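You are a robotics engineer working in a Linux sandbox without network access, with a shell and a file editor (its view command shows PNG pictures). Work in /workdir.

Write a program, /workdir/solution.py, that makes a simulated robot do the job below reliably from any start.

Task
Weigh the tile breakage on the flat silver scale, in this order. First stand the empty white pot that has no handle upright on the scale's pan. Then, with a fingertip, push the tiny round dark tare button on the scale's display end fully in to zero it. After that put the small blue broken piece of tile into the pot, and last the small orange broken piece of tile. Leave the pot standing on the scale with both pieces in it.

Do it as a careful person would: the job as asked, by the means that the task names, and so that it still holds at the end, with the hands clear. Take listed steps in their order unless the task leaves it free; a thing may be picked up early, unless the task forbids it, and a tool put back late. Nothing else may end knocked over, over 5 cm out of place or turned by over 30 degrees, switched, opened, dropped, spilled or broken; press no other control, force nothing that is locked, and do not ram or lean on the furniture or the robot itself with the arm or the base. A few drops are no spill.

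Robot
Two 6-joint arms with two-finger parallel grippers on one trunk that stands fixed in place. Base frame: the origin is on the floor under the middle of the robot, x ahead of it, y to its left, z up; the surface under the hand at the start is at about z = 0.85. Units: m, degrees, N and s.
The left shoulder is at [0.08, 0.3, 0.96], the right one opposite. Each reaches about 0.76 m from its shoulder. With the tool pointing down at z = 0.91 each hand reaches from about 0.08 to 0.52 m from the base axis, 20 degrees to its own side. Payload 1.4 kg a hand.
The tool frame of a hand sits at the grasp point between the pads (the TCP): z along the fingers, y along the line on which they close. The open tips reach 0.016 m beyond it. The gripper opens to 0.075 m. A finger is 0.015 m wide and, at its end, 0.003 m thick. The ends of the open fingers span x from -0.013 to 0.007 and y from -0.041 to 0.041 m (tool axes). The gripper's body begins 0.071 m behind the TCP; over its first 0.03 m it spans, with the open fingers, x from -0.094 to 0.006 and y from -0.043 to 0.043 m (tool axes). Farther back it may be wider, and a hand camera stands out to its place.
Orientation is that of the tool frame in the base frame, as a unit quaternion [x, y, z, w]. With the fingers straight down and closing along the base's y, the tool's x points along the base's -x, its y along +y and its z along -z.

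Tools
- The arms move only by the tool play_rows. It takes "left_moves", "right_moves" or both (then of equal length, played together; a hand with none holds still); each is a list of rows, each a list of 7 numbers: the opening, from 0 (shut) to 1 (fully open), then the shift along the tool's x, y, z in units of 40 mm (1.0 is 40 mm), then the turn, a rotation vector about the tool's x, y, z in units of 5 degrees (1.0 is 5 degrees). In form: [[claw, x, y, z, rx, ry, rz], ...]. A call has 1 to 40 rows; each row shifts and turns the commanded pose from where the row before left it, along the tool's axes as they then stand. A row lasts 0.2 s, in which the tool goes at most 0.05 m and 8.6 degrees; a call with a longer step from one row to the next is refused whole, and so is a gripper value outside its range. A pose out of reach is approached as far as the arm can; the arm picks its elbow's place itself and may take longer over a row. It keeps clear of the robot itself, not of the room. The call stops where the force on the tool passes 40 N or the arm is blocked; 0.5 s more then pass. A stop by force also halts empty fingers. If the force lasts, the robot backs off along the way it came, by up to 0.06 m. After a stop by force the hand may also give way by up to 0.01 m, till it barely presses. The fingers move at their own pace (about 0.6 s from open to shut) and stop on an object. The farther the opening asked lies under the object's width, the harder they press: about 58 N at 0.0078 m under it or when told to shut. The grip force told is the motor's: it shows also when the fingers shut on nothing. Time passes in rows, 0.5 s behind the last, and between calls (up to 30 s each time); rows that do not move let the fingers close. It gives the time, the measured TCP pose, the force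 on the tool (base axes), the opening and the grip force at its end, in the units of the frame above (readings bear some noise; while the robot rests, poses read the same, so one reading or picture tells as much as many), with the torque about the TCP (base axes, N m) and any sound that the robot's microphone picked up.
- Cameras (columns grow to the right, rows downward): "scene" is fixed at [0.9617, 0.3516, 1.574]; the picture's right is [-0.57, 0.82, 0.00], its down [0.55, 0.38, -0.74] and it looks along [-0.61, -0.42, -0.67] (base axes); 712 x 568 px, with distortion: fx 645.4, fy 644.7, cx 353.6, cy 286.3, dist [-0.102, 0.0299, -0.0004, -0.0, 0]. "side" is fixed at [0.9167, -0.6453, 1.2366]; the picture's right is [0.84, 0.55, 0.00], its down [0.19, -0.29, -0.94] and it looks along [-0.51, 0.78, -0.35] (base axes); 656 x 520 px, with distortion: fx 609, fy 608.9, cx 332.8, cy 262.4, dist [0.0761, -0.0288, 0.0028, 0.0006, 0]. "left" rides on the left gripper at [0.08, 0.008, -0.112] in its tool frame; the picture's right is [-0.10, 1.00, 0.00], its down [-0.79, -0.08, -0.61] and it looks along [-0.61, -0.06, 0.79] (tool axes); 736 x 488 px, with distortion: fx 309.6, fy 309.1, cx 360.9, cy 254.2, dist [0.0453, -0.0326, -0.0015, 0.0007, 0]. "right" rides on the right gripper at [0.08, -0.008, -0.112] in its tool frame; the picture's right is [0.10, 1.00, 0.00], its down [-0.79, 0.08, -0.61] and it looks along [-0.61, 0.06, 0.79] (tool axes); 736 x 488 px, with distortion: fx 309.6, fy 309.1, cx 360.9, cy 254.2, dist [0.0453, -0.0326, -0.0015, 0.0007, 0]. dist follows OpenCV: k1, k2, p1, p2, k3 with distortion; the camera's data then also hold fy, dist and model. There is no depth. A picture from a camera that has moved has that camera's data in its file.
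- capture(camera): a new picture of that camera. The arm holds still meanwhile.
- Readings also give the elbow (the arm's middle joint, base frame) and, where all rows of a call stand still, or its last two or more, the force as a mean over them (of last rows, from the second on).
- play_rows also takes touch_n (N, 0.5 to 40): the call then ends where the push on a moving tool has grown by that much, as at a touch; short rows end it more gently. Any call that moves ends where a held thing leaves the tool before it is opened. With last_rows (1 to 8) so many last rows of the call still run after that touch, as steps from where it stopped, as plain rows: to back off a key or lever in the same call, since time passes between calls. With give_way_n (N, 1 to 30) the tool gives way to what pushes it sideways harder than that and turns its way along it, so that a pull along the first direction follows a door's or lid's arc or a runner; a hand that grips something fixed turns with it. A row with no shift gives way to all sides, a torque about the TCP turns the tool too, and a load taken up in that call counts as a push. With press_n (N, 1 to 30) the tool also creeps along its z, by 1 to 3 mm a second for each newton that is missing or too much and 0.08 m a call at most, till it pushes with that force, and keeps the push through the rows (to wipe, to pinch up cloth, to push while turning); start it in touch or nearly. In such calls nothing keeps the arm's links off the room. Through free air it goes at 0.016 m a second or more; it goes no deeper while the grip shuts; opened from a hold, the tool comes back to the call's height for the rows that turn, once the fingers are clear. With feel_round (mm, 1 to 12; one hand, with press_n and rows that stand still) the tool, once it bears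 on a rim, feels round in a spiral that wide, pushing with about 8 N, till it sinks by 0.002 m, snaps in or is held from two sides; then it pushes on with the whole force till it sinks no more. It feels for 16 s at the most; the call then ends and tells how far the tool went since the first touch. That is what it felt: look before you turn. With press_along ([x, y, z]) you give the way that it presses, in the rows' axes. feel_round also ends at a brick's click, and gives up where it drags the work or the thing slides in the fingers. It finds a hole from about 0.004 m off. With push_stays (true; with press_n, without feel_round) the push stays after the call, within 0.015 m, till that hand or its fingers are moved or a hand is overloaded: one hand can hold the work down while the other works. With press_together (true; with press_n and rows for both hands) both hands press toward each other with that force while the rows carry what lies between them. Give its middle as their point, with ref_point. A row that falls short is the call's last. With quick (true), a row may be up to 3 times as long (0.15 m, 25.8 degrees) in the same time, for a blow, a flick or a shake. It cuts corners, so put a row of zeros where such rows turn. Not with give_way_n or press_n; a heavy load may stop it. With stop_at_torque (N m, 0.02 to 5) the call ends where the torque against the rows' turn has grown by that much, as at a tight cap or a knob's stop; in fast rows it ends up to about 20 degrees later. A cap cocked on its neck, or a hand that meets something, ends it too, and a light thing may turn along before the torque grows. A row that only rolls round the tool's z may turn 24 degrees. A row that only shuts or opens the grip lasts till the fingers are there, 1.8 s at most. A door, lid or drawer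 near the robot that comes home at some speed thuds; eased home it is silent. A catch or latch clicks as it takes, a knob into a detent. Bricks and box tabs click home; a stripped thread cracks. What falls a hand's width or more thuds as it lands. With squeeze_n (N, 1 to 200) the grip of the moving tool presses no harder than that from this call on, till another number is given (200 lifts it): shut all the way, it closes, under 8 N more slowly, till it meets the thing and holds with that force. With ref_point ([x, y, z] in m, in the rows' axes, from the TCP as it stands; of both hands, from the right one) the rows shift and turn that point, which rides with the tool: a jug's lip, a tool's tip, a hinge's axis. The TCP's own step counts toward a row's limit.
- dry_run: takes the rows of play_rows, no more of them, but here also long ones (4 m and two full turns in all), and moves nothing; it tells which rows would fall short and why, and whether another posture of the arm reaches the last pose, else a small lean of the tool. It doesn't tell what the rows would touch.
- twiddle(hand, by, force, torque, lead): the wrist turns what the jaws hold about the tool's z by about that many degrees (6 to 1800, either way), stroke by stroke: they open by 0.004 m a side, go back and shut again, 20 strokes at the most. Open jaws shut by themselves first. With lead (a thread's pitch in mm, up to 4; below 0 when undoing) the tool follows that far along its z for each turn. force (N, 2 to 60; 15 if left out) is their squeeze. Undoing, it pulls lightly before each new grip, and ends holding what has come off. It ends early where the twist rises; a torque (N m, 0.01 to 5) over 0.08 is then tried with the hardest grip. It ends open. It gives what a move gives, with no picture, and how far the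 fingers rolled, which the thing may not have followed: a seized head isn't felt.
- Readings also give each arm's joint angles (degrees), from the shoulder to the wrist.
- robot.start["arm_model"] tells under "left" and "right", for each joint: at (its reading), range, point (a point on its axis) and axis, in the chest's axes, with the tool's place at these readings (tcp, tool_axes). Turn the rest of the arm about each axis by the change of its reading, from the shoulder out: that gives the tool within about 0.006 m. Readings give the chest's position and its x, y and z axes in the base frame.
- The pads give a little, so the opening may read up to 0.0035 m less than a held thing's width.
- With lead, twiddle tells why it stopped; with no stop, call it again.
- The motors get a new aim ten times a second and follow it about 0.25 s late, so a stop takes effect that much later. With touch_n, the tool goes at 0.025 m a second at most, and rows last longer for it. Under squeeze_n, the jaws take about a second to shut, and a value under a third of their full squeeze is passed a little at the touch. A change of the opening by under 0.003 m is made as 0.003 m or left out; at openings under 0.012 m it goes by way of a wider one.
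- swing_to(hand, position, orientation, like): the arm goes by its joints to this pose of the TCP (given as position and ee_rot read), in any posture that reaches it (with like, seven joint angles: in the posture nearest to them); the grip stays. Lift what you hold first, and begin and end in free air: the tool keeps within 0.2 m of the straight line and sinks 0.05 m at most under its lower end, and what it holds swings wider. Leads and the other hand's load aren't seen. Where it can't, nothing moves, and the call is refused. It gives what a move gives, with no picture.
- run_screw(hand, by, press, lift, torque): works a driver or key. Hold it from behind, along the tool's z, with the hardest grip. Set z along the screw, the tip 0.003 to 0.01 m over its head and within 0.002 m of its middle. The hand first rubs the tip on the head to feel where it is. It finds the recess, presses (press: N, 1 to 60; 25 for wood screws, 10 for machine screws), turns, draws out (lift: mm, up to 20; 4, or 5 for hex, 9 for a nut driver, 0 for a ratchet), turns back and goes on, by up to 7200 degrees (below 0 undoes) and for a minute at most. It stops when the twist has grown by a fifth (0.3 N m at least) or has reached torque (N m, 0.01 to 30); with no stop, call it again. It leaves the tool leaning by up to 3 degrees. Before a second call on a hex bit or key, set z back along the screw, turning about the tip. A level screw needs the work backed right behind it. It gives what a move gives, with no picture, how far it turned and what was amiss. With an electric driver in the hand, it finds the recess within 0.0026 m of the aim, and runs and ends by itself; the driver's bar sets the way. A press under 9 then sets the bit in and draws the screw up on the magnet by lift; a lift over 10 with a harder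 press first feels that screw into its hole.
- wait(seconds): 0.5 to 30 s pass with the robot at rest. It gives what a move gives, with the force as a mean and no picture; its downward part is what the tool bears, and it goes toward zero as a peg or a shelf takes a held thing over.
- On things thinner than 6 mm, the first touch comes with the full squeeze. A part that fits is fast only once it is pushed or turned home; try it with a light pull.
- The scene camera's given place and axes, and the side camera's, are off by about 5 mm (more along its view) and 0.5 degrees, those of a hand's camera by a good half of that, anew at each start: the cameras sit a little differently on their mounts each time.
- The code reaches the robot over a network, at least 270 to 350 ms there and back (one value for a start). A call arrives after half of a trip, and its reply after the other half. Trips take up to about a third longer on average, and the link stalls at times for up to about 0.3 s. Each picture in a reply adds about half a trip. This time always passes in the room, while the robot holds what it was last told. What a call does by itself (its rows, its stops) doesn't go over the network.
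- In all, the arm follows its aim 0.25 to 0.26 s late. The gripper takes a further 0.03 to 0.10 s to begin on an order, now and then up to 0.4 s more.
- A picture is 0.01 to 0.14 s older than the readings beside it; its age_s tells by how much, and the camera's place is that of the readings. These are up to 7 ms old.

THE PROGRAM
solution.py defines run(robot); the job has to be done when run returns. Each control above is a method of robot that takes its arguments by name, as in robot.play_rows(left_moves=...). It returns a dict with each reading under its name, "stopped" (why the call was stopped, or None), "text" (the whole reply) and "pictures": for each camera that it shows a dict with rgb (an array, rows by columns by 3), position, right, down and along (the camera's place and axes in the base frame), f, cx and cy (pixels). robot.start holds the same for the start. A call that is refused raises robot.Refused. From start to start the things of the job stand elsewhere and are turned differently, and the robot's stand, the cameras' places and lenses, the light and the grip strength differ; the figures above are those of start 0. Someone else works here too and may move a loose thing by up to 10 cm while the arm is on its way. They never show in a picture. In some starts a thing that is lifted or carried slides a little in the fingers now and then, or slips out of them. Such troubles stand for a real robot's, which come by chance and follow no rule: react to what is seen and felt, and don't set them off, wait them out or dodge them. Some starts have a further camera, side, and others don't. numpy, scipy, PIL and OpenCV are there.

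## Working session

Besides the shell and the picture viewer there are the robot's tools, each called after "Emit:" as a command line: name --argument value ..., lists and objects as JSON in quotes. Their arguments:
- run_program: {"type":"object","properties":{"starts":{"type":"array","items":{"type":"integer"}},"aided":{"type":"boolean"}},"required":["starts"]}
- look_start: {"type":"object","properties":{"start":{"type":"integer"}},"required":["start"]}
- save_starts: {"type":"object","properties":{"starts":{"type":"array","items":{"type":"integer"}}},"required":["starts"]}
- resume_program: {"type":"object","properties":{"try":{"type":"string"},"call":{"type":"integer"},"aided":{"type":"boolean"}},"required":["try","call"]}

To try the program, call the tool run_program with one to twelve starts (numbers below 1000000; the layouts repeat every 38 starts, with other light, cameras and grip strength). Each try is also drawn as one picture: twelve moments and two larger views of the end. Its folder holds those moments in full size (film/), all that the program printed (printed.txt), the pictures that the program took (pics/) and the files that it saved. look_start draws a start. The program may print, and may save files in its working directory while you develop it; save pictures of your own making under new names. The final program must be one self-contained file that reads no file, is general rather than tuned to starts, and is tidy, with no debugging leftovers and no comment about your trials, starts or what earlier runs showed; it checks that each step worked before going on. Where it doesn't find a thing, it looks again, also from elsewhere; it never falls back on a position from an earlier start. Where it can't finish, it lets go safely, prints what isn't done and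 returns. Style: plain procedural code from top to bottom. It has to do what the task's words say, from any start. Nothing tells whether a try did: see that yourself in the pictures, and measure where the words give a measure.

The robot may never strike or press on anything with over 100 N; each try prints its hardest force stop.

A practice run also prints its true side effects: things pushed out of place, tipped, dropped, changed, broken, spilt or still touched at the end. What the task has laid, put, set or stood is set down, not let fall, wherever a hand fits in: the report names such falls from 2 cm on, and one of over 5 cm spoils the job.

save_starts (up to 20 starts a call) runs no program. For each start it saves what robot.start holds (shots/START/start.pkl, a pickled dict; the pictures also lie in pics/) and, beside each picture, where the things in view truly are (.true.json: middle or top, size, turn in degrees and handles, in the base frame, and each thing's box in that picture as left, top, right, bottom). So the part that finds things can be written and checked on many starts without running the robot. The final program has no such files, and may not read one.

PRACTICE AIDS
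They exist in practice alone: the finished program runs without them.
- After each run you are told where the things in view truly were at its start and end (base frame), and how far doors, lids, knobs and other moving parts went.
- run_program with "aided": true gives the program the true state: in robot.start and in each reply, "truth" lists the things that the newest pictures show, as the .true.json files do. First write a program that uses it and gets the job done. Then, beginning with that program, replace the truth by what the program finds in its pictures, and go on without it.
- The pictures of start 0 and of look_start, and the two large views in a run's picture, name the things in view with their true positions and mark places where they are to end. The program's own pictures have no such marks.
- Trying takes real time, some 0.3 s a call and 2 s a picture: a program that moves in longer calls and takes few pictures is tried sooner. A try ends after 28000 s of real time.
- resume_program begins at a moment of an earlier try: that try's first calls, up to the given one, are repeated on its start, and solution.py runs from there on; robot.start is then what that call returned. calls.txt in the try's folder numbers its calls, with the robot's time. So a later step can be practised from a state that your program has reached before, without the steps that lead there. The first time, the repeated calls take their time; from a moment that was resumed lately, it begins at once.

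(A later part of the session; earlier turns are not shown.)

```bash
cd /workdir && sed -n 420,760p solution.py
```

```text
    kinds, *rest = zip(*outline(relative(pose, view.position)))
    points, directions, insides, weights = (np.array(values, float) for values in rest)
    at = pixels(view, placed(pose, points))
    normals = unit(pixels(view, placed(pose, points + 1e-4 * unit(directions))) - at)[:, ::-1] * [1, -1]
    normals[np.sum(normals * (at - pixels(view, placed(pose, insides))), 1) < 0] *= -1
    rim_width = np.clip(0.0024 * pixels_per_metre(view, pose), 2, 4)
    return SimpleNamespace(gains=np.array([GAINS[kind] for kind in kinds], np.float32), points=points,
                           weights=weights, at=at, normals=normals,
                           least_width=rim_width * (np.array(kinds) == "ridge"))


def strength(view, marks, at, width):
    """How clearly each mark shows at these pixels (1 is clear), and whether it can be seen.

    What changes along a line counts against it, which keeps clutter from passing for one.
    """
    across = marks.normals * np.maximum(width, marks.least_width)[:, None]
    ahead = across[:, ::-1] * [1, -1]
    inner, middle, outer = (sample(view, at + side * across) for side in (-1, 0, 1))
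    step, drift = inner - outer, sample(view, at + ahead) - sample(view, at - ahead)
    signed, signed_drift = (np.einsum("...ij,ij->...i", d[..., :3], marks.gains[:, :3]) for d in (step, drift))
    either = np.abs(step[..., 0]) - np.abs(drift[..., 0])
    streak = middle[..., 0] - (inner[..., 0] + outer[..., 0]) / 2 - np.abs(step[..., 0]) / 4
    value = np.max([signed - np.abs(signed_drift), either * marks.gains[:, 3], streak * marks.gains[:, 4]], 0)
    visible = np.minimum(inner[..., 3], outer[..., 3]) > 0.99
    return np.maximum(value, 0) * visible, visible


def scores(view, outline, pose, shifts, width, every=1):
    """How well the outline fits at each shift of the pose, going by every so many of its marks."""
    marks = draw_marks(view, lambda eye: outline(eye)[::every], pose)
    value, visible = strength(view, marks, pixels(view, placed(pose, marks.points) + shifts[:, None]), width)
    return np.where(visible, np.minimum(value, 1), 0.2) @ marks.weights / marks.weights.sum()


def nearest_lines(view, marks, reach):
    """For each mark: pixels to the best line near it, its clearness, and whether it is in sight."""
    offsets = np.arange(-2 * reach, 2 * reach + 0.01, 0.5)
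    value, visible = strength(view, marks, marks.at + offsets[:, None, None] * marks.normals, 1.2)
    inner = value[1:-1]
    peaks = (inner >= value[:-2]) & (inner > value[2:]) & visible[:-2] & visible[2:]
    merit = peaks * np.minimum(inner, np.sqrt(inner)) * np.exp(-0.5 * (offsets[1:-1, None] / reach) ** 2)
    best, each = merit.argmax(0) + 1, np.arange(value.shape[1])
    a, b, c = (value[best + k, each] for k in (-1, 0, 1))
    offset = offsets[best] + 0.25 * np.clip((c - a) / np.maximum(2 * b - a - c, 1e-6), -1, 1)
    return offset, np.minimum(b, 1) * (merit.max(0) > 0), visible[len(offsets) // 2]


def refine(view, outline, pose, prior, spread, in_sight=0.6):
    """Pull the outline onto the picture's lines. Returns the pose and a quality from 0 to 1.

    The quality drops where less than the given share of the outline is in sight.
    """
    for reach in (6, 3.5, 2, 1.5):
        marks = draw_marks(view, outline, pose)
        offset, clearness, _ = nearest_lines(view, marks, reach)
        moved = [pixels(view, placed(pose + 1e-5 * d, marks.points)) - marks.at for d in np.eye(6)]
        jacobian = np.sum(np.array(moved) * marks.normals, 2).T / 1e-5
        change = np.zeros(6)
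        for _ in range(4):
            weight = marks.weights * clearness / (1 + (2 * (offset - jacobian @ change) / reach) ** 2)
            change = np.linalg.solve(jacobian.T @ (weight[:, None] * jacobian) + np.diag(spread ** -2.0),
                                     jacobian.T @ (weight * offset) + (prior - pose) / spread ** 2)
        pose = pose + change
    marks = draw_marks(view, outline, pose)
    offset, clearness, visible = nearest_lines(view, marks, 1.5)
    support = marks.weights @ (clearness * np.exp(-0.5 * (offset / 1.2) ** 2))
    return pose, support / max(marks.weights @ visible, in_sight * marks.weights.sum())


def fit(view, outline, guess, half, yaws=(0.0,), in_sight=0.6):
    """Find a thing within `half` of a guess, turned by any of the yaws. Returns its pose and the quality."""
    def refined(start, jolt=0.0):
        return refine(view, outline, start + jolt, np.r_[guess[:3], start[3], guess[4:]], spread, in_sight)

    def merit(result):
        return result[1] - 4 * np.sum((result[0][4:] - guess[4:]) ** 2)

    by_hand = view.tool is not None
    spread = np.array([0.05, 0.05, 0.012, 0.2, 0.05, 0.05] if by_hand else [0.05, 0.05, 0.003, 0.2, 0.01, 0.01])
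    high = max(half - 0.012, 0.012) if by_hand else 0.0
    shifts = grid(half, 0.003, np.arange(-high, high + 0.001, 0.006))
    starts = []
    for yaw in yaws:
        start = guess + [0, 0, 0, yaw, 0, 0]
        score = scores(view, outline, start, shifts, 3.0 if by_hand else 2.0)
        starts += [(start + np.r_[shifts[k], 0, 0, 0], score[k]) for k in np.argsort(-score)[:3]]
    best = max((refined(start) for start, _ in best_first(starts)[:5]), key=merit)
    jolts = np.random.default_rng(0).normal(size=(8 if by_hand else 0, 6))
    for jolt in jolts * [0.001, 0.001, 0.001, 0.03, 0.04, 0.04]:
        best = max(best, refined(best[0], jolt), key=merit)
    return best


def best_first(found):
    return sorted(found, key=lambda result: -result[1])


def levelled(view, seen):
    """A pose that a hand saw, turned about the TCP so that it stands level."""
    tcp = view.tool[0]
    return np.r_[tcp + lean_of(seen).T @ (seen[:3] - tcp), seen[3], 0, 0]


def as_seen(view, pose, lean):
    """How a level pose shows to a hand that sees the world with this lean."""
    tcp = view.tool[0]
    return np.r_[tcp + turn([*lean, 0.0]) @ (pose[:3] - tcp), pose[3], lean]


# ---------------------------------------------------------------- finding things

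def make_shape(outline, vertices):
    """How a thing shows in pictures, and the room that it takes."""
    hull = cv2.convexHull(np.round(vertices[:, :2], 4).astype(np.float32))[:, 0]
    return SimpleNamespace(outline=outline, vertices=vertices, top=vertices[:, 2].max(),
                           corners=np.c_[hull, np.zeros(len(hull))])


def piece_shapes(colour, faces):
    """The shapes of a piece that rests on each of these faces."""
    shapes = []
    for face in faces:
        x, z = unit(PIECE[face[0]] - PIECE[face[1]]), -face_normal(PIECE[face])
        vertices = PIECE @ np.array([x, np.cross(z, x), z]).T
        vertices -= (vertices[:, 2].min() + PIECE_HEIGHT) * UP
        shapes.append(make_shape(piece_outline(colour, vertices), vertices))
    return shapes


def make_thing(name, shapes, height, step, turns):
    """A thing of the job, with a shape for each side that it may lie on.

    A search for it goes in steps of this length and through so many turns.
    """
    return SimpleNamespace(name=name, shapes=shapes, shape=shapes[0], height=height, step=step,
                           yaws=np.arange(turns) * 2 * np.pi / turns, pose=None, seen=None)


def make_rig(robot):
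    """All that is known about the robot, the things and how far the job has come."""
    rig = SimpleNamespace(robot=robot, reading=robot.start, arms={}, commanded={}, opening={},
                          mounts={}, leans={}, picked_at={},
                          figures=None, on_pan=False, zeroed=False, pot_empty=True, last_act=None)
    for hand in ("left", "right"):
        rig.arms[hand] = arm_of(robot.start, hand)
        rig.commanded[hand] = tool_pose(rig, hand)[1]
        rig.opening[hand] = OPEN
        rig.mounts[hand] = SimpleNamespace(pose=np.zeros(6), quality=0.0)
        rig.leans[hand] = np.zeros(2)
    rig.fixed_cameras = [name for name in robot.start["pictures"] if name not in rig.arms]
    rim = arc(0 * UP, POT_RIM + POT_WALL / 2)[:-1]
    top = np.array([[1, 1, 0], [-1, 1, 0], [-1, -1, 0], [1, -1, 0]]) * np.r_[SCALE_HALF, 0]
    rig.pot = make_thing("pot", [make_shape(pot_outline, rim)], POT_HEIGHT, 0.003, 1)
    rig.scale = make_thing("scale", [make_shape(scale_outline, top)], SCALE_HEIGHT, 0.008, 36)
    rig.pieces = [make_thing(colour + " piece", piece_shapes(colour, FACES[:2]), PIECE_HEIGHT, 0.006, 18)
                  for colour in ("blue", "orange")]
    return rig


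def search(view, thing, cells, count):
    """Look for a thing all over these square cells. Returns (pose, quality, shape) of the best places."""
    shifts, found = grid(CELL / 2, thing.step), []
    cells = cells + thing.height * UP
    places = np.vstack([cell + shifts for cell in cells])
    widths = [max(2.0, 0.8 * thing.step * pixels_per_metre(view, cell)) for cell in cells]
    for shape in thing.shapes:
        values = np.max([np.concatenate([scores(view, shape.outline, np.r_[cell, yaw, 0, 0], shifts, width, 3)
                                         for cell, width in zip(cells, widths)]) for yaw in thing.yaws], 0)
        for _ in range(count):
            place = places[values.argmax()]
            values[np.linalg.norm(places - place, axis=1) < 0.025] = -1
            guess = np.r_[place, 0, 0, 0]
            found.append((*fit(view, shape.outline, guess, 0.012, thing.yaws, in_sight=0.85), shape))
    return found


def spot(rig, hand, view, thing):
    """Bring a thing's pose up to date from a hand's view from above. Returns whether it was seen.

    Where it doesn't fit well at its last place, the bench round about is searched.
    """
    guess = as_seen(view, thing.pose, rig.leans[hand])
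    found = [(*fit(view, shape.outline, guess, 0.024, thing.yaws), shape) for shape in thing.shapes]
    quality = best_first(found)[0][1]
    if quality < SURE + 0.08:
        cells = guess[:3] - thing.height * UP + grid(CELL / 2, CELL)
        found += [result for result in search(view, thing, cells, 3)
                  if np.linalg.norm(result[0][:3] - guess[:3]) < 0.15 and result[1] > quality + 0.08]
    seen, quality, shape = best_first(found)[0]
    if quality >= SURE:
        thing.seen, thing.pose, thing.shape = seen, levelled(view, seen), shape
    return quality >= SURE


def follow(rig, hand, view, thing):
    """Bring a thing's pose up to date from close by. Returns whether it is still there."""
    seen, quality = fit(view, thing.shape.outline, as_seen(view, thing.pose, rig.leans[hand]), 0.024)
    if quality >= LIKELY:
        thing.seen, thing.pose = seen, levelled(view, seen)
    return quality >= LIKELY


def look_at(rig, hand, thing):
    """Take a hand's camera to where it shows a thing clear of the fingers."""
    target = thing.pose[:3] - thing.height / 2 * UP
    slant, least_tilt = (0.28, 20) if thing in rig.pieces else (0.36, 26)
    for tilt in np.radians(np.arange(least_tilt, 60, 3)):
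        axes = tool_axes(bearing(rig, hand, target), tilt)
        ray, eye = axes @ [-slant, 0, 1], axes @ CAMERA
        position = target + ray * (TRAVEL + eye[2] - target[2]) / ray[2] - eye
        if in_reach(rig, hand, position, axes):
            travel(rig, hand, position, axes)
            break
    return look(rig, hand)


def go_see(rig, hand, thing):
    """Look at a thing with a hand, following it if it has moved. Returns the view, or None."""
    for _ in range(3):
        before = thing.pose
        view = look_at(rig, hand, thing)
        if not spot(rig, hand, view, thing):
            return None
        if np.linalg.norm(thing.pose[:3] - before[:3]) < 0.04:
            if thing not in rig.pieces:
                rig.leans[hand] = thing.seen[4:]
            return view
    return None


def survey(rig, things):
    """With the hands out of the way, list for each thing where the fixed cameras would put it."""
    for hand in rig.arms:
        if not holding(rig, hand):
            park(rig, hand)
    views = [look(rig, camera) for camera in rig.fixed_cameras]
    found = [best_first(sum((search(view, thing, CELLS, 4) for view in views), [])) for thing in things]
    return [[np.r_[pose[:4], 0, 0] for pose, _, _ in results] for results in found]


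def find(rig, hand, thing):
    """Leave a hand looking at a thing: where it was, where the fixed cameras show it, or anywhere."""
    def leads():
        yield thing.pose
        yield from survey(rig, [thing])[0][:4]
        own_side = CELLS[CELLS[:, 1] * (1 if hand == "left" else -1) > -CELL]
        yield from (np.r_[cell + thing.height * UP, 0, 0, 0] for cell in own_side)

    last_known = thing.pose
    for lead in leads():
        thing.pose = lead
        view = go_see(rig, hand, thing)
        if view:
            return view
    thing.pose = last_known
    raise Setback(f"the {thing.name} is nowhere to be seen")


def aim(rig, hand, thing, point, axes):
    """A tool pose that is given in a thing's axes, as the hand's readings are to show it."""
    return placed(thing.pose, point), turn([*rig.leans[hand], 0.0]) @ axes_of(thing.pose) @ axes


def close_in(rig, hand, thing, point, axes, heights, within, load=None, watch=None):
    """Bring the tool down over a pose given in the thing's axes, looking again at each height.

    Each view is also handed to `watch`. The joints' friction swallows small corrections, so
    after a miss the hand backs off and comes down anew.
    """
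    def goal(height):
        position, wanted = aim(rig, hand, thing, point + height * UP, axes)
        return position, leaned(rig, hand, position, wanted, 0.5)

    planned = placed(thing.pose, point + 0.02 * axes.T)
    travel(rig, hand, *goal(heights[0]))
    for attempt in range(4):
        for height in heights:
            settle(rig, hand, *goal(height), within=0.0025 + 0.25 * (height - heights[-1]))
            view = look(rig, hand, load)
            seen = follow(rig, hand, view, thing)
            if not seen or np.abs(placed(thing.pose, point + 0.02 * axes.T) - planned).max() > 0.03:
                raise Setback(f"the {thing.name} is no longer where it was")
            if watch:
                watch(view)
        if np.linalg.norm(goal(heights[-1])[0] - tool_pose(rig, hand)[0]) < within + 0.001 * attempt:
            return
        heights = (heights[-1] + 0.025, heights[-1])
    raise Setback(f"the hand did not get to the {thing.name}")


# ---------------------------------------------------------------- the pot

def pot_grip(heading, tilt):
    """The tool's pose, in the pot's axes, with the pads flat on the wall at the left of the rim."""
    axes = tool_axes(heading, tilt, -np.arctan(POT_TAPER))
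    return (POT_RIM - 0.001) * along(heading + np.pi / 2) - 0.013 * UP - axes @ PAD, axes


def check_pot_stays(view, expected):
    """From close by only the pot's foot and flanks show well; they must not fit far better elsewhere."""
    shifts = grid(0.09, 0.003)
    score = scores(view, lambda eye: [mark for mark in pot_outline(eye) if mark[0] != "ridge"],
                   expected, shifts @ axes_of(expected).T, 2.5)
    if score.max() > score[np.linalg.norm(shifts, axis=1) < 0.012].max() + 0.2:
        raise Setback("the pot is no longer where it was")


def pick_pot(rig):
    """Take the pot by the rim, at a tilt with which the arm also reaches over the pan.

    Returns the rim's middle in tool axes.
    """
    hand = "left"
    find(rig, hand, rig.pot)
    places = [rig.pot.pose[:3], placed(rig.scale.pose, PAN_MIDDLE + POT_HEIGHT * UP)]
    lean = turn([*rig.leans[hand], 0.0])
    for tilt in np.radians(np.arange(30, 63, 2)):
        grips = [pot_grip(bearing(rig, hand, place) + np.radians(20), tilt) for place in places]
        if all(in_reach(rig, hand, place + point + 0.03 * UP, lean @ axes, 0.8)
               for place, (point, axes) in zip(places, grips)):
            break
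    set_fingers(rig, hand, 0.04)
    # From lower down the camera would see the rim edge on.
    close_in(rig, hand, rig.pot, *grips[0], (0.08, 0.055), 0.01)
    rig.leans[hand] = rig.pot.seen[4:]
    position, axes = aim(rig, hand, rig.pot, *grips[0])
    settle(rig, hand, position + 0.028 * UP, axes, 0.006)
    check_pot_stays(look(rig, hand), rig.pot.seen)
    settle(rig, hand, position + 0.01 * axes[:, 2], axes, 0.003)  # deep enough to keep a pot that slides
    set_fingers(rig, hand, 0.0)
    position, axes = rig.picked_at[hand] = tool_pose(rig, hand)
    if not 0.002 < gap(rig, hand) < 0.014:
        let_go(rig, hand)
        raise Setback("the fingers missed the pot's wall")
    return (rig.pot.pose[:3] - position) @ axes


def carry_pot(rig, position, axes):
    """Take the pot over a place, just high enough to clear the scale."""
    hand = "left"
```

```bash
cd /workdir && sed -n 760,1063p solution.py
```

```text
    hand = "left"
    now, now_axes = tool_pose(rig, hand)
    height = rig.picked_at[hand][0][2] + 0.025 + (0 if lies_on(rig.pot.pose, rig.scale) else SCALE_HEIGHT)
    settle(rig, hand, np.r_[now[:2], height], now_axes, 0.006, 0.01)
    position = np.r_[position[:2], height]
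    move(rig, hand, position, leaned(rig, hand, position, axes), 0.02)


def stand_pot(rig, rim_in_hand):
    """Lower the held pot, as the right hand's camera directs, till the display shows that the pan bears it."""
    hand, figures = "left", []
    pan = placed(rig.scale.pose, PAN_MIDDLE)
    swing = bearing(rig, hand, pan) - bearing(rig, hand, rig.pot.pose)
    upright = turn(swing * UP) @ rig.picked_at[hand][1]
    carry_pot(rig, pan - upright @ rim_in_hand, upright)
    for _ in range(8):
        view = find(rig, "right", rig.scale)
        figures.append(read_display(rig, view))
        position, axes = tool_pose(rig, hand)
        guess = as_seen(view, np.r_[position + axes @ rim_in_hand, 0, 0, 0], rig.leans["right"])
        seen, quality = fit(view, pot_outline, guess, 0.048)
        if quality < SURE or not holding(rig, hand):
            raise Setback("the pot is not to be seen in the hand")
        foot = relative(rig.scale.seen, placed(seen, arc(-POT_HEIGHT * UP, POT_FOOT)[:-1]))
        aside, height = (PAN_MIDDLE - foot.mean(0)) * [1, 1, 0], foot[:, 2].min()
        borne = height < 0.012 and not same_figures(figures[-1], figures[0])
        if np.linalg.norm(aside) > (0.015 if borne else 0.011):
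            down = height - 0.012
        elif not borne:
            down = max(height + 0.002, 0.005)
        else:
            let_go(rig, hand)
            rig.pot.pose = np.r_[placed(rig.scale.pose, PAN_MIDDLE + POT_HEIGHT * UP), 0, 0, 0]
            return
        position += axes_of(rig.scale.pose) @ aside - down * UP
        settle(rig, hand, position, leaned(rig, hand, position, upright), 0.003)
    raise Setback("the pot does not come down on the pan")


# ---------------------------------------------------------------- the button

def plan_press(rig):
    """The tool's pose, in the scale's axes, with the fingertip on the button and clear of the pot."""
    button = BUTTON + BUTTON_RISE * UP
    heading = bearing(rig, "right", placed(rig.scale.pose, button)) - rig.scale.pose[3]
    for clearance, aside, tilt in product((0.03, 0.015), (0, -25, 25, -50, 50), (38, 44, 48)):
        axes = tool_axes(heading + np.radians(aside), np.radians(tilt))
        point = button - axes @ TIP
        if (room(placed(rig.scale.pose, point + hand_points(0.0) @ axes.T), [rig.pot]) > clearance
                and in_reach(rig, "right", *aim(rig, "right", rig.scale, point + 0.02 * UP, axes))):
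            return point, axes
    raise Setback("the fingertip cannot get at the button")


def press_tare(rig):
    """Push the button in with the tip of the shut fingers, till it clicks."""
    def watch_pot(view):
        check_pot_stays(view, np.r_[placed(rig.scale.seen, pot_place), rig.scale.seen[3:]])

    hand = "right"
    pot_place = np.r_[relative(rig.scale.seen, rig.pot.seen[:3])[:2], POT_HEIGHT]
    point, axes = plan_press(rig)
    set_fingers(rig, hand, 0.0)
    close_in(rig, hand, rig.scale, point, axes, (0.07, 0.035, 0.01), 0.004, watch=watch_pot)
    # The wrist gives under the push and would let the tip slide ahead, so it leads back a little.
    way = -unit(UP + 0.2 * unit(tool_pose(rig, hand)[1][:, 2] * [1, 1, 0]))
    rig.reading = rig.robot.play_rows(right_moves=[[0.0] * 7] * 16, press_n=6,
                                      press_along=(way @ rig.commanded[hand]).tolist())
    if "click" not in rig.reading["text"]:
        raise Setback("the button did not click")
    rig.last_act = "press"


# ---------------------------------------------------------------- the pieces

def colour_of(piece):
    return piece.name.split()[0]


def piece_grips(corners):
    """Ways to pinch a piece between a side and the corner opposite: (corner, side's direction, width)."""
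    for a, b, normal in zip(corners, np.roll(corners, -1, 0), side_normals(corners)):
        corner = corners[corners @ normal < (corners @ normal).min() + 0.001].mean(0)
        if 0.2 < (corner - a) @ (b - a) / np.sum((b - a) ** 2) < 0.8:
            inwards = 0.1 * unit(b - a) * (unit(b - a) @ (corners.mean(0) - corner))
            yield corner + inwards, np.arctan2(normal[1], normal[0]), (a - corner) @ normal


def plan_pinch(rig, piece):
    """The easiest grip on a piece that the arm reaches with room to spare, in the piece's axes."""
    hand, options = "right", []
    ahead = bearing(rig, hand, piece.pose) - piece.pose[3]
    for (corner, direction, width), side, skew, tilt, roll in product(
            piece_grips(piece.shape.corners), (-90, 90), range(-20, 21, 10), range(-10, 51, 6), (0, -7, 7)):
        # One pad stays on the corner: between two slanting sides the piece would be squeezed out.
        middle = corner + width / 2 * along(direction + np.radians(skew))
        heading = direction + np.radians(side + skew)
        swing = np.degrees(np.arccos(np.cos(heading - ahead)))
        cost = 1200 * width + 0.04 * skew ** 2 + 0.002 * swing ** 2 + 0.01 * (tilt - 22) ** 2 + 2 * abs(roll)
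        if swing < 110:
            options.append((cost, middle, width, tool_axes(heading, np.radians(tilt), np.radians(roll))))
    options.sort(key=lambda option: option[0])
    others = [other for other in [rig.scale, *rig.pieces]
              if other is not piece and not lies_on(piece.pose, other)]
    for bend, (_, middle, width, axes) in product((0.72, 0.5), options):
        points = (hand_points(min(width + 0.02, OPEN)) - PAD) @ axes.T + middle
        lift = (0.0085 - piece.height - points[:, 2].min()) * UP
        point, points = middle - axes @ PAD + lift, placed(piece.pose, points + lift)
        if (room(points, [piece]) > 0.004 and room(points, others) > 0.006 and room(points, [rig.pot]) > 0.015
                and in_reach(rig, hand, *aim(rig, hand, piece, point, axes), bend)):
            return point, axes, width
    raise Setback(f"the fingers cannot get at the {piece.name}")


def pick_piece(rig, piece):
    hand = "right"
    view = find(rig, hand, piece)
    for other in rig.pieces:
        if other is not piece:
            spot(rig, hand, view, other)
    point, axes, width = plan_pinch(rig, piece)
    set_fingers(rig, hand, width + 0.02)
    close_in(rig, hand, piece, point, axes, (piece.shape.top + 0.045, piece.shape.top + 0.02, 0.0), 0.005)
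    position, axes = tool_pose(rig, hand)
    too_high = position[2] - placed(piece.pose, point)[2]
    if too_high > 0.001:  # a pinch on the upper edge alone does not hold
        move(rig, hand, position - too_high * UP, axes)
    set_fingers(rig, hand, 0.0)
    rig.picked_at[hand] = tool_pose(rig, hand)
    piece.shapes = piece_shapes(colour_of(piece), FACES)  # should it slip out, it may land on any face
    if gap(rig, hand) < 0.7 * width:
        let_go(rig, hand)
        raise Setback(f"the fingers missed the {piece.name}")
    rig.last_act = "carry"
    rise(rig, hand, TRAVEL)


def held_corners(rig, view, piece):
    """The corners of the held piece in tool axes, as the view shows them."""
    (position, axes), (start, start_axes) = view.tool, rig.picked_at["right"]
    back = start_axes @ axes.T
    as_picked = SimpleNamespace(channels=view.channels, lens=view.lens, tool=(start, start_axes),
                                axes=back @ view.axes, position=start + back @ (view.position - position))
    seen, quality = fit(as_picked, piece.shape.outline, piece.seen, 0.018, np.radians(range(-20, 21, 10)))
    return (placed(seen if quality >= LIKELY else piece.seen, piece.shape.vertices) - start) @ start_axes


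def deepest_place(load, fingers):
    """Where to put the TCP, from the rim's middle, so that the load hangs deepest in the pot's mouth."""
    points = np.r_[load, fingers]
    shifts = grid(0.008, 0.002) - [*cv2.minEnclosingCircle(load[:, :2].astype(np.float32))[0], 0]
    radii = np.linalg.norm(shifts[:, None, :2] + points[:, :2], axis=2)
    for margin in (0.007, 0.005, 0.003):
        depths = (POT_RIM - POT_WALL / 2 - margin - radii) / POT_TAPER
        over_wall = radii < POT_RIM + POT_WALL + 2 * margin
        lowest = np.where(depths > 0, -depths, np.where(over_wall, margin, -POT_HEIGHT / 2))
        heights = (lowest - points[:, 2]).max(1)
        if heights.min() + points[:, 2].min() < -0.015:
            break
    return shifts[heights.argmin()] + heights.min() * UP


def lower_piece(rig, piece):
    """Lower the held piece into the pot as far as the fingers fit, and let it go."""
    hand = "right"
    load = held_corners(rig, look(rig, hand), piece)
    heading = bearing(rig, hand, rig.pot.pose)
    above = rig.pot.pose[:3] + 0.03 * UP + 0.015 * along(heading)
    lean = turn([*rig.leans[hand], 0.0])
    axes = lean.T @ leaned(rig, hand, above, lean @ tool_axes(heading, np.radians(10)), 0.7)
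    opening = min(gap(rig, hand) + 0.008, OPEN)
    hanging, fingers = load @ axes.T, hand_points(opening) @ axes.T
    point = deepest_place(hanging, fingers)
    over = max(0.012 - point[2] - np.r_[hanging, fingers][:, 2].min(), 0.0)
    close_in(rig, hand, rig.pot, point, axes, (over + 0.025, over), 0.006, load)
    position = placed(rig.pot.pose, point)
    settle(rig, hand, position, tool_pose(rig, hand)[1], 0.005)
    if not holding(rig, hand):
        raise Setback(f"the {piece.name} slipped out")
    if np.linalg.norm(tool_pose(rig, hand)[0] - position) > 0.012:
        raise Setback(f"the {piece.name} does not go down into the pot")
    check_pot_stays(look(rig, hand, load), rig.pot.seen)
    set_fingers(rig, hand, opening)
    rig.pot_empty = False


# ---------------------------------------------------------------- how things stand

def read_display(rig, view):
    """The figures on the scale's display, seen square on."""
    near, far = DISPLAY.min(0) + 0.002, DISPLAY.max(0) - 0.002
    x, y = np.meshgrid(np.arange(near[0], far[0], 0.0005), np.arange(near[1], far[1], 0.0005))
    return sample(view, pixels(view, placed(rig.scale.seen, np.dstack([x, y, 0 * x]))))[..., 0].copy()


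def same_figures(one, other):
    return cv2.matchTemplate(one, other[4:-4, 4:-4], cv2.TM_CCOEFF_NORMED).max() > 0.85


def pot_is_on_pan(rig, view):
    """Whether the pot stands upright on the pan; as long as it is empty, well inside it."""
    last_known = rig.pot.pose
    rig.pot.pose = np.r_[placed(rig.scale.pose, PAN_MIDDLE + POT_HEIGHT * UP), 0, 0, 0]
    if not spot(rig, "right", view, rig.pot):
        rig.pot.pose = last_known
        return False
    rim, foot = relative(rig.scale.seen, placed(rig.pot.seen, np.array([0 * UP, -POT_HEIGHT * UP])))
    allowed = 0.022 if rig.pot_empty else 0.03
    return np.abs(foot - PAN_MIDDLE).max() < allowed and np.linalg.norm((rim - foot)[:2]) < 0.02


def fell_beside_pot(rig, view, piece):
    """Whether any camera shows the piece's colour on the pan; if so, its place is noted."""
    places, rim = PAN_MIDDLE + grid(0.075, 0.003), relative(rig.scale.seen, rig.pot.seen[:3])
    fixed = [(look(rig, camera), rig.scale.pose) for camera in rig.fixed_cameras]
    for view, scale in [(view, rig.scale.seen)] + fixed:
        rays = relative(scale, view.position) - places
        past_mouth = np.linalg.norm(places + rays * rim[2] / rays[:, 2:] - rim, axis=1) > POT_RIM + 0.01
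        colours = sample(view, pixels(view, placed(scale, places[None])))[0]
        usable = past_mouth & (colours[:, 3] > 0.99) & (colours[:, 0] < GLARE)
        tint = colours[:, :3] @ GAINS[colour_of(piece)][:3]
        if usable.any():
            tinted = places[usable & (tint > np.median(tint[usable]) + 1)]
            if len(tinted) > 30:
                piece.pose = np.r_[placed(rig.scale.pose, np.median(tinted, 0) + piece.height * UP), 0, 0, 0]
                return True
    return False


def look_round(rig):
    """Find all things, and note how the empty scale shows zero."""
    things = [rig.pot, rig.scale, *rig.pieces]
    for thing, poses in zip(things, survey(rig, things)):
        thing.pose = poses[0]
    rig.figures = read_display(rig, find(rig, "right", rig.scale))


def take_stock(rig):
    """Look at the pot and the display to see whether the last step has worked."""
    view = find(rig, "right", rig.scale)
    figures = read_display(rig, view)
    rig.on_pan = pot_is_on_pan(rig, view)
    if not rig.on_pan:
        if rig.pot_empty:
            rig.zeroed, rig.last_act = False, None
    elif same_figures(figures, rig.figures):
        rig.zeroed = rig.zeroed or rig.last_act == "press"
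    elif rig.last_act == "carry" and not fell_beside_pot(rig, view, rig.pieces[0]):
        rig.pieces.pop(0)
        rig.figures, rig.pot_empty, rig.last_act = figures, False, None


# ---------------------------------------------------------------- the job

def clear_hands(rig):
    """Set down what a hand still holds where it came from; lift and open both hands."""
    for hand in rig.arms:
        if holding(rig, hand):
            position, axes = rig.picked_at[hand]
            if hand == "left":
                carry_pot(rig, position, axes)
            else:
                travel(rig, hand, position + 0.04 * UP, axes)
                rig.last_act = None
            settle(rig, hand, position, axes, 0.003)
            let_go(rig, hand)
        rise(rig, hand, TRAVEL)
        set_fingers(rig, hand, OPEN)
    park(rig, "left")


def left_to_do(rig):
    return (["stand the pot on the scale"] * (not rig.on_pan) + ["zero the scale"] * (not rig.zeroed)
            + [f"put the {piece.name} into the pot" for piece in rig.pieces])


def run(robot):
    rig = make_rig(robot)
    for _ in range(ROUNDS):
        try:
            clear_hands(rig)
            if rig.figures is None:
                look_round(rig)
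            take_stock(rig)
            if not rig.on_pan:
                stand_pot(rig, pick_pot(rig))
            elif not rig.zeroed:
                press_tare(rig)
            elif rig.pieces:
                pick_piece(rig, rig.pieces[0])
                lower_piece(rig, rig.pieces[0])
            else:
                break
        except (Setback, robot.Refused) as trouble:
            print(f"Setback: {trouble}")
    for _ in range(3):
        try:
            clear_hands(rig)
            park(rig, "right")
            break
        except (Setback, robot.Refused) as trouble:
            print(f"The hands are not clear yet: {trouble}")
    if left_to_do(rig):
        print("Not done: " + "; ".join(left_to_do(rig)))
```

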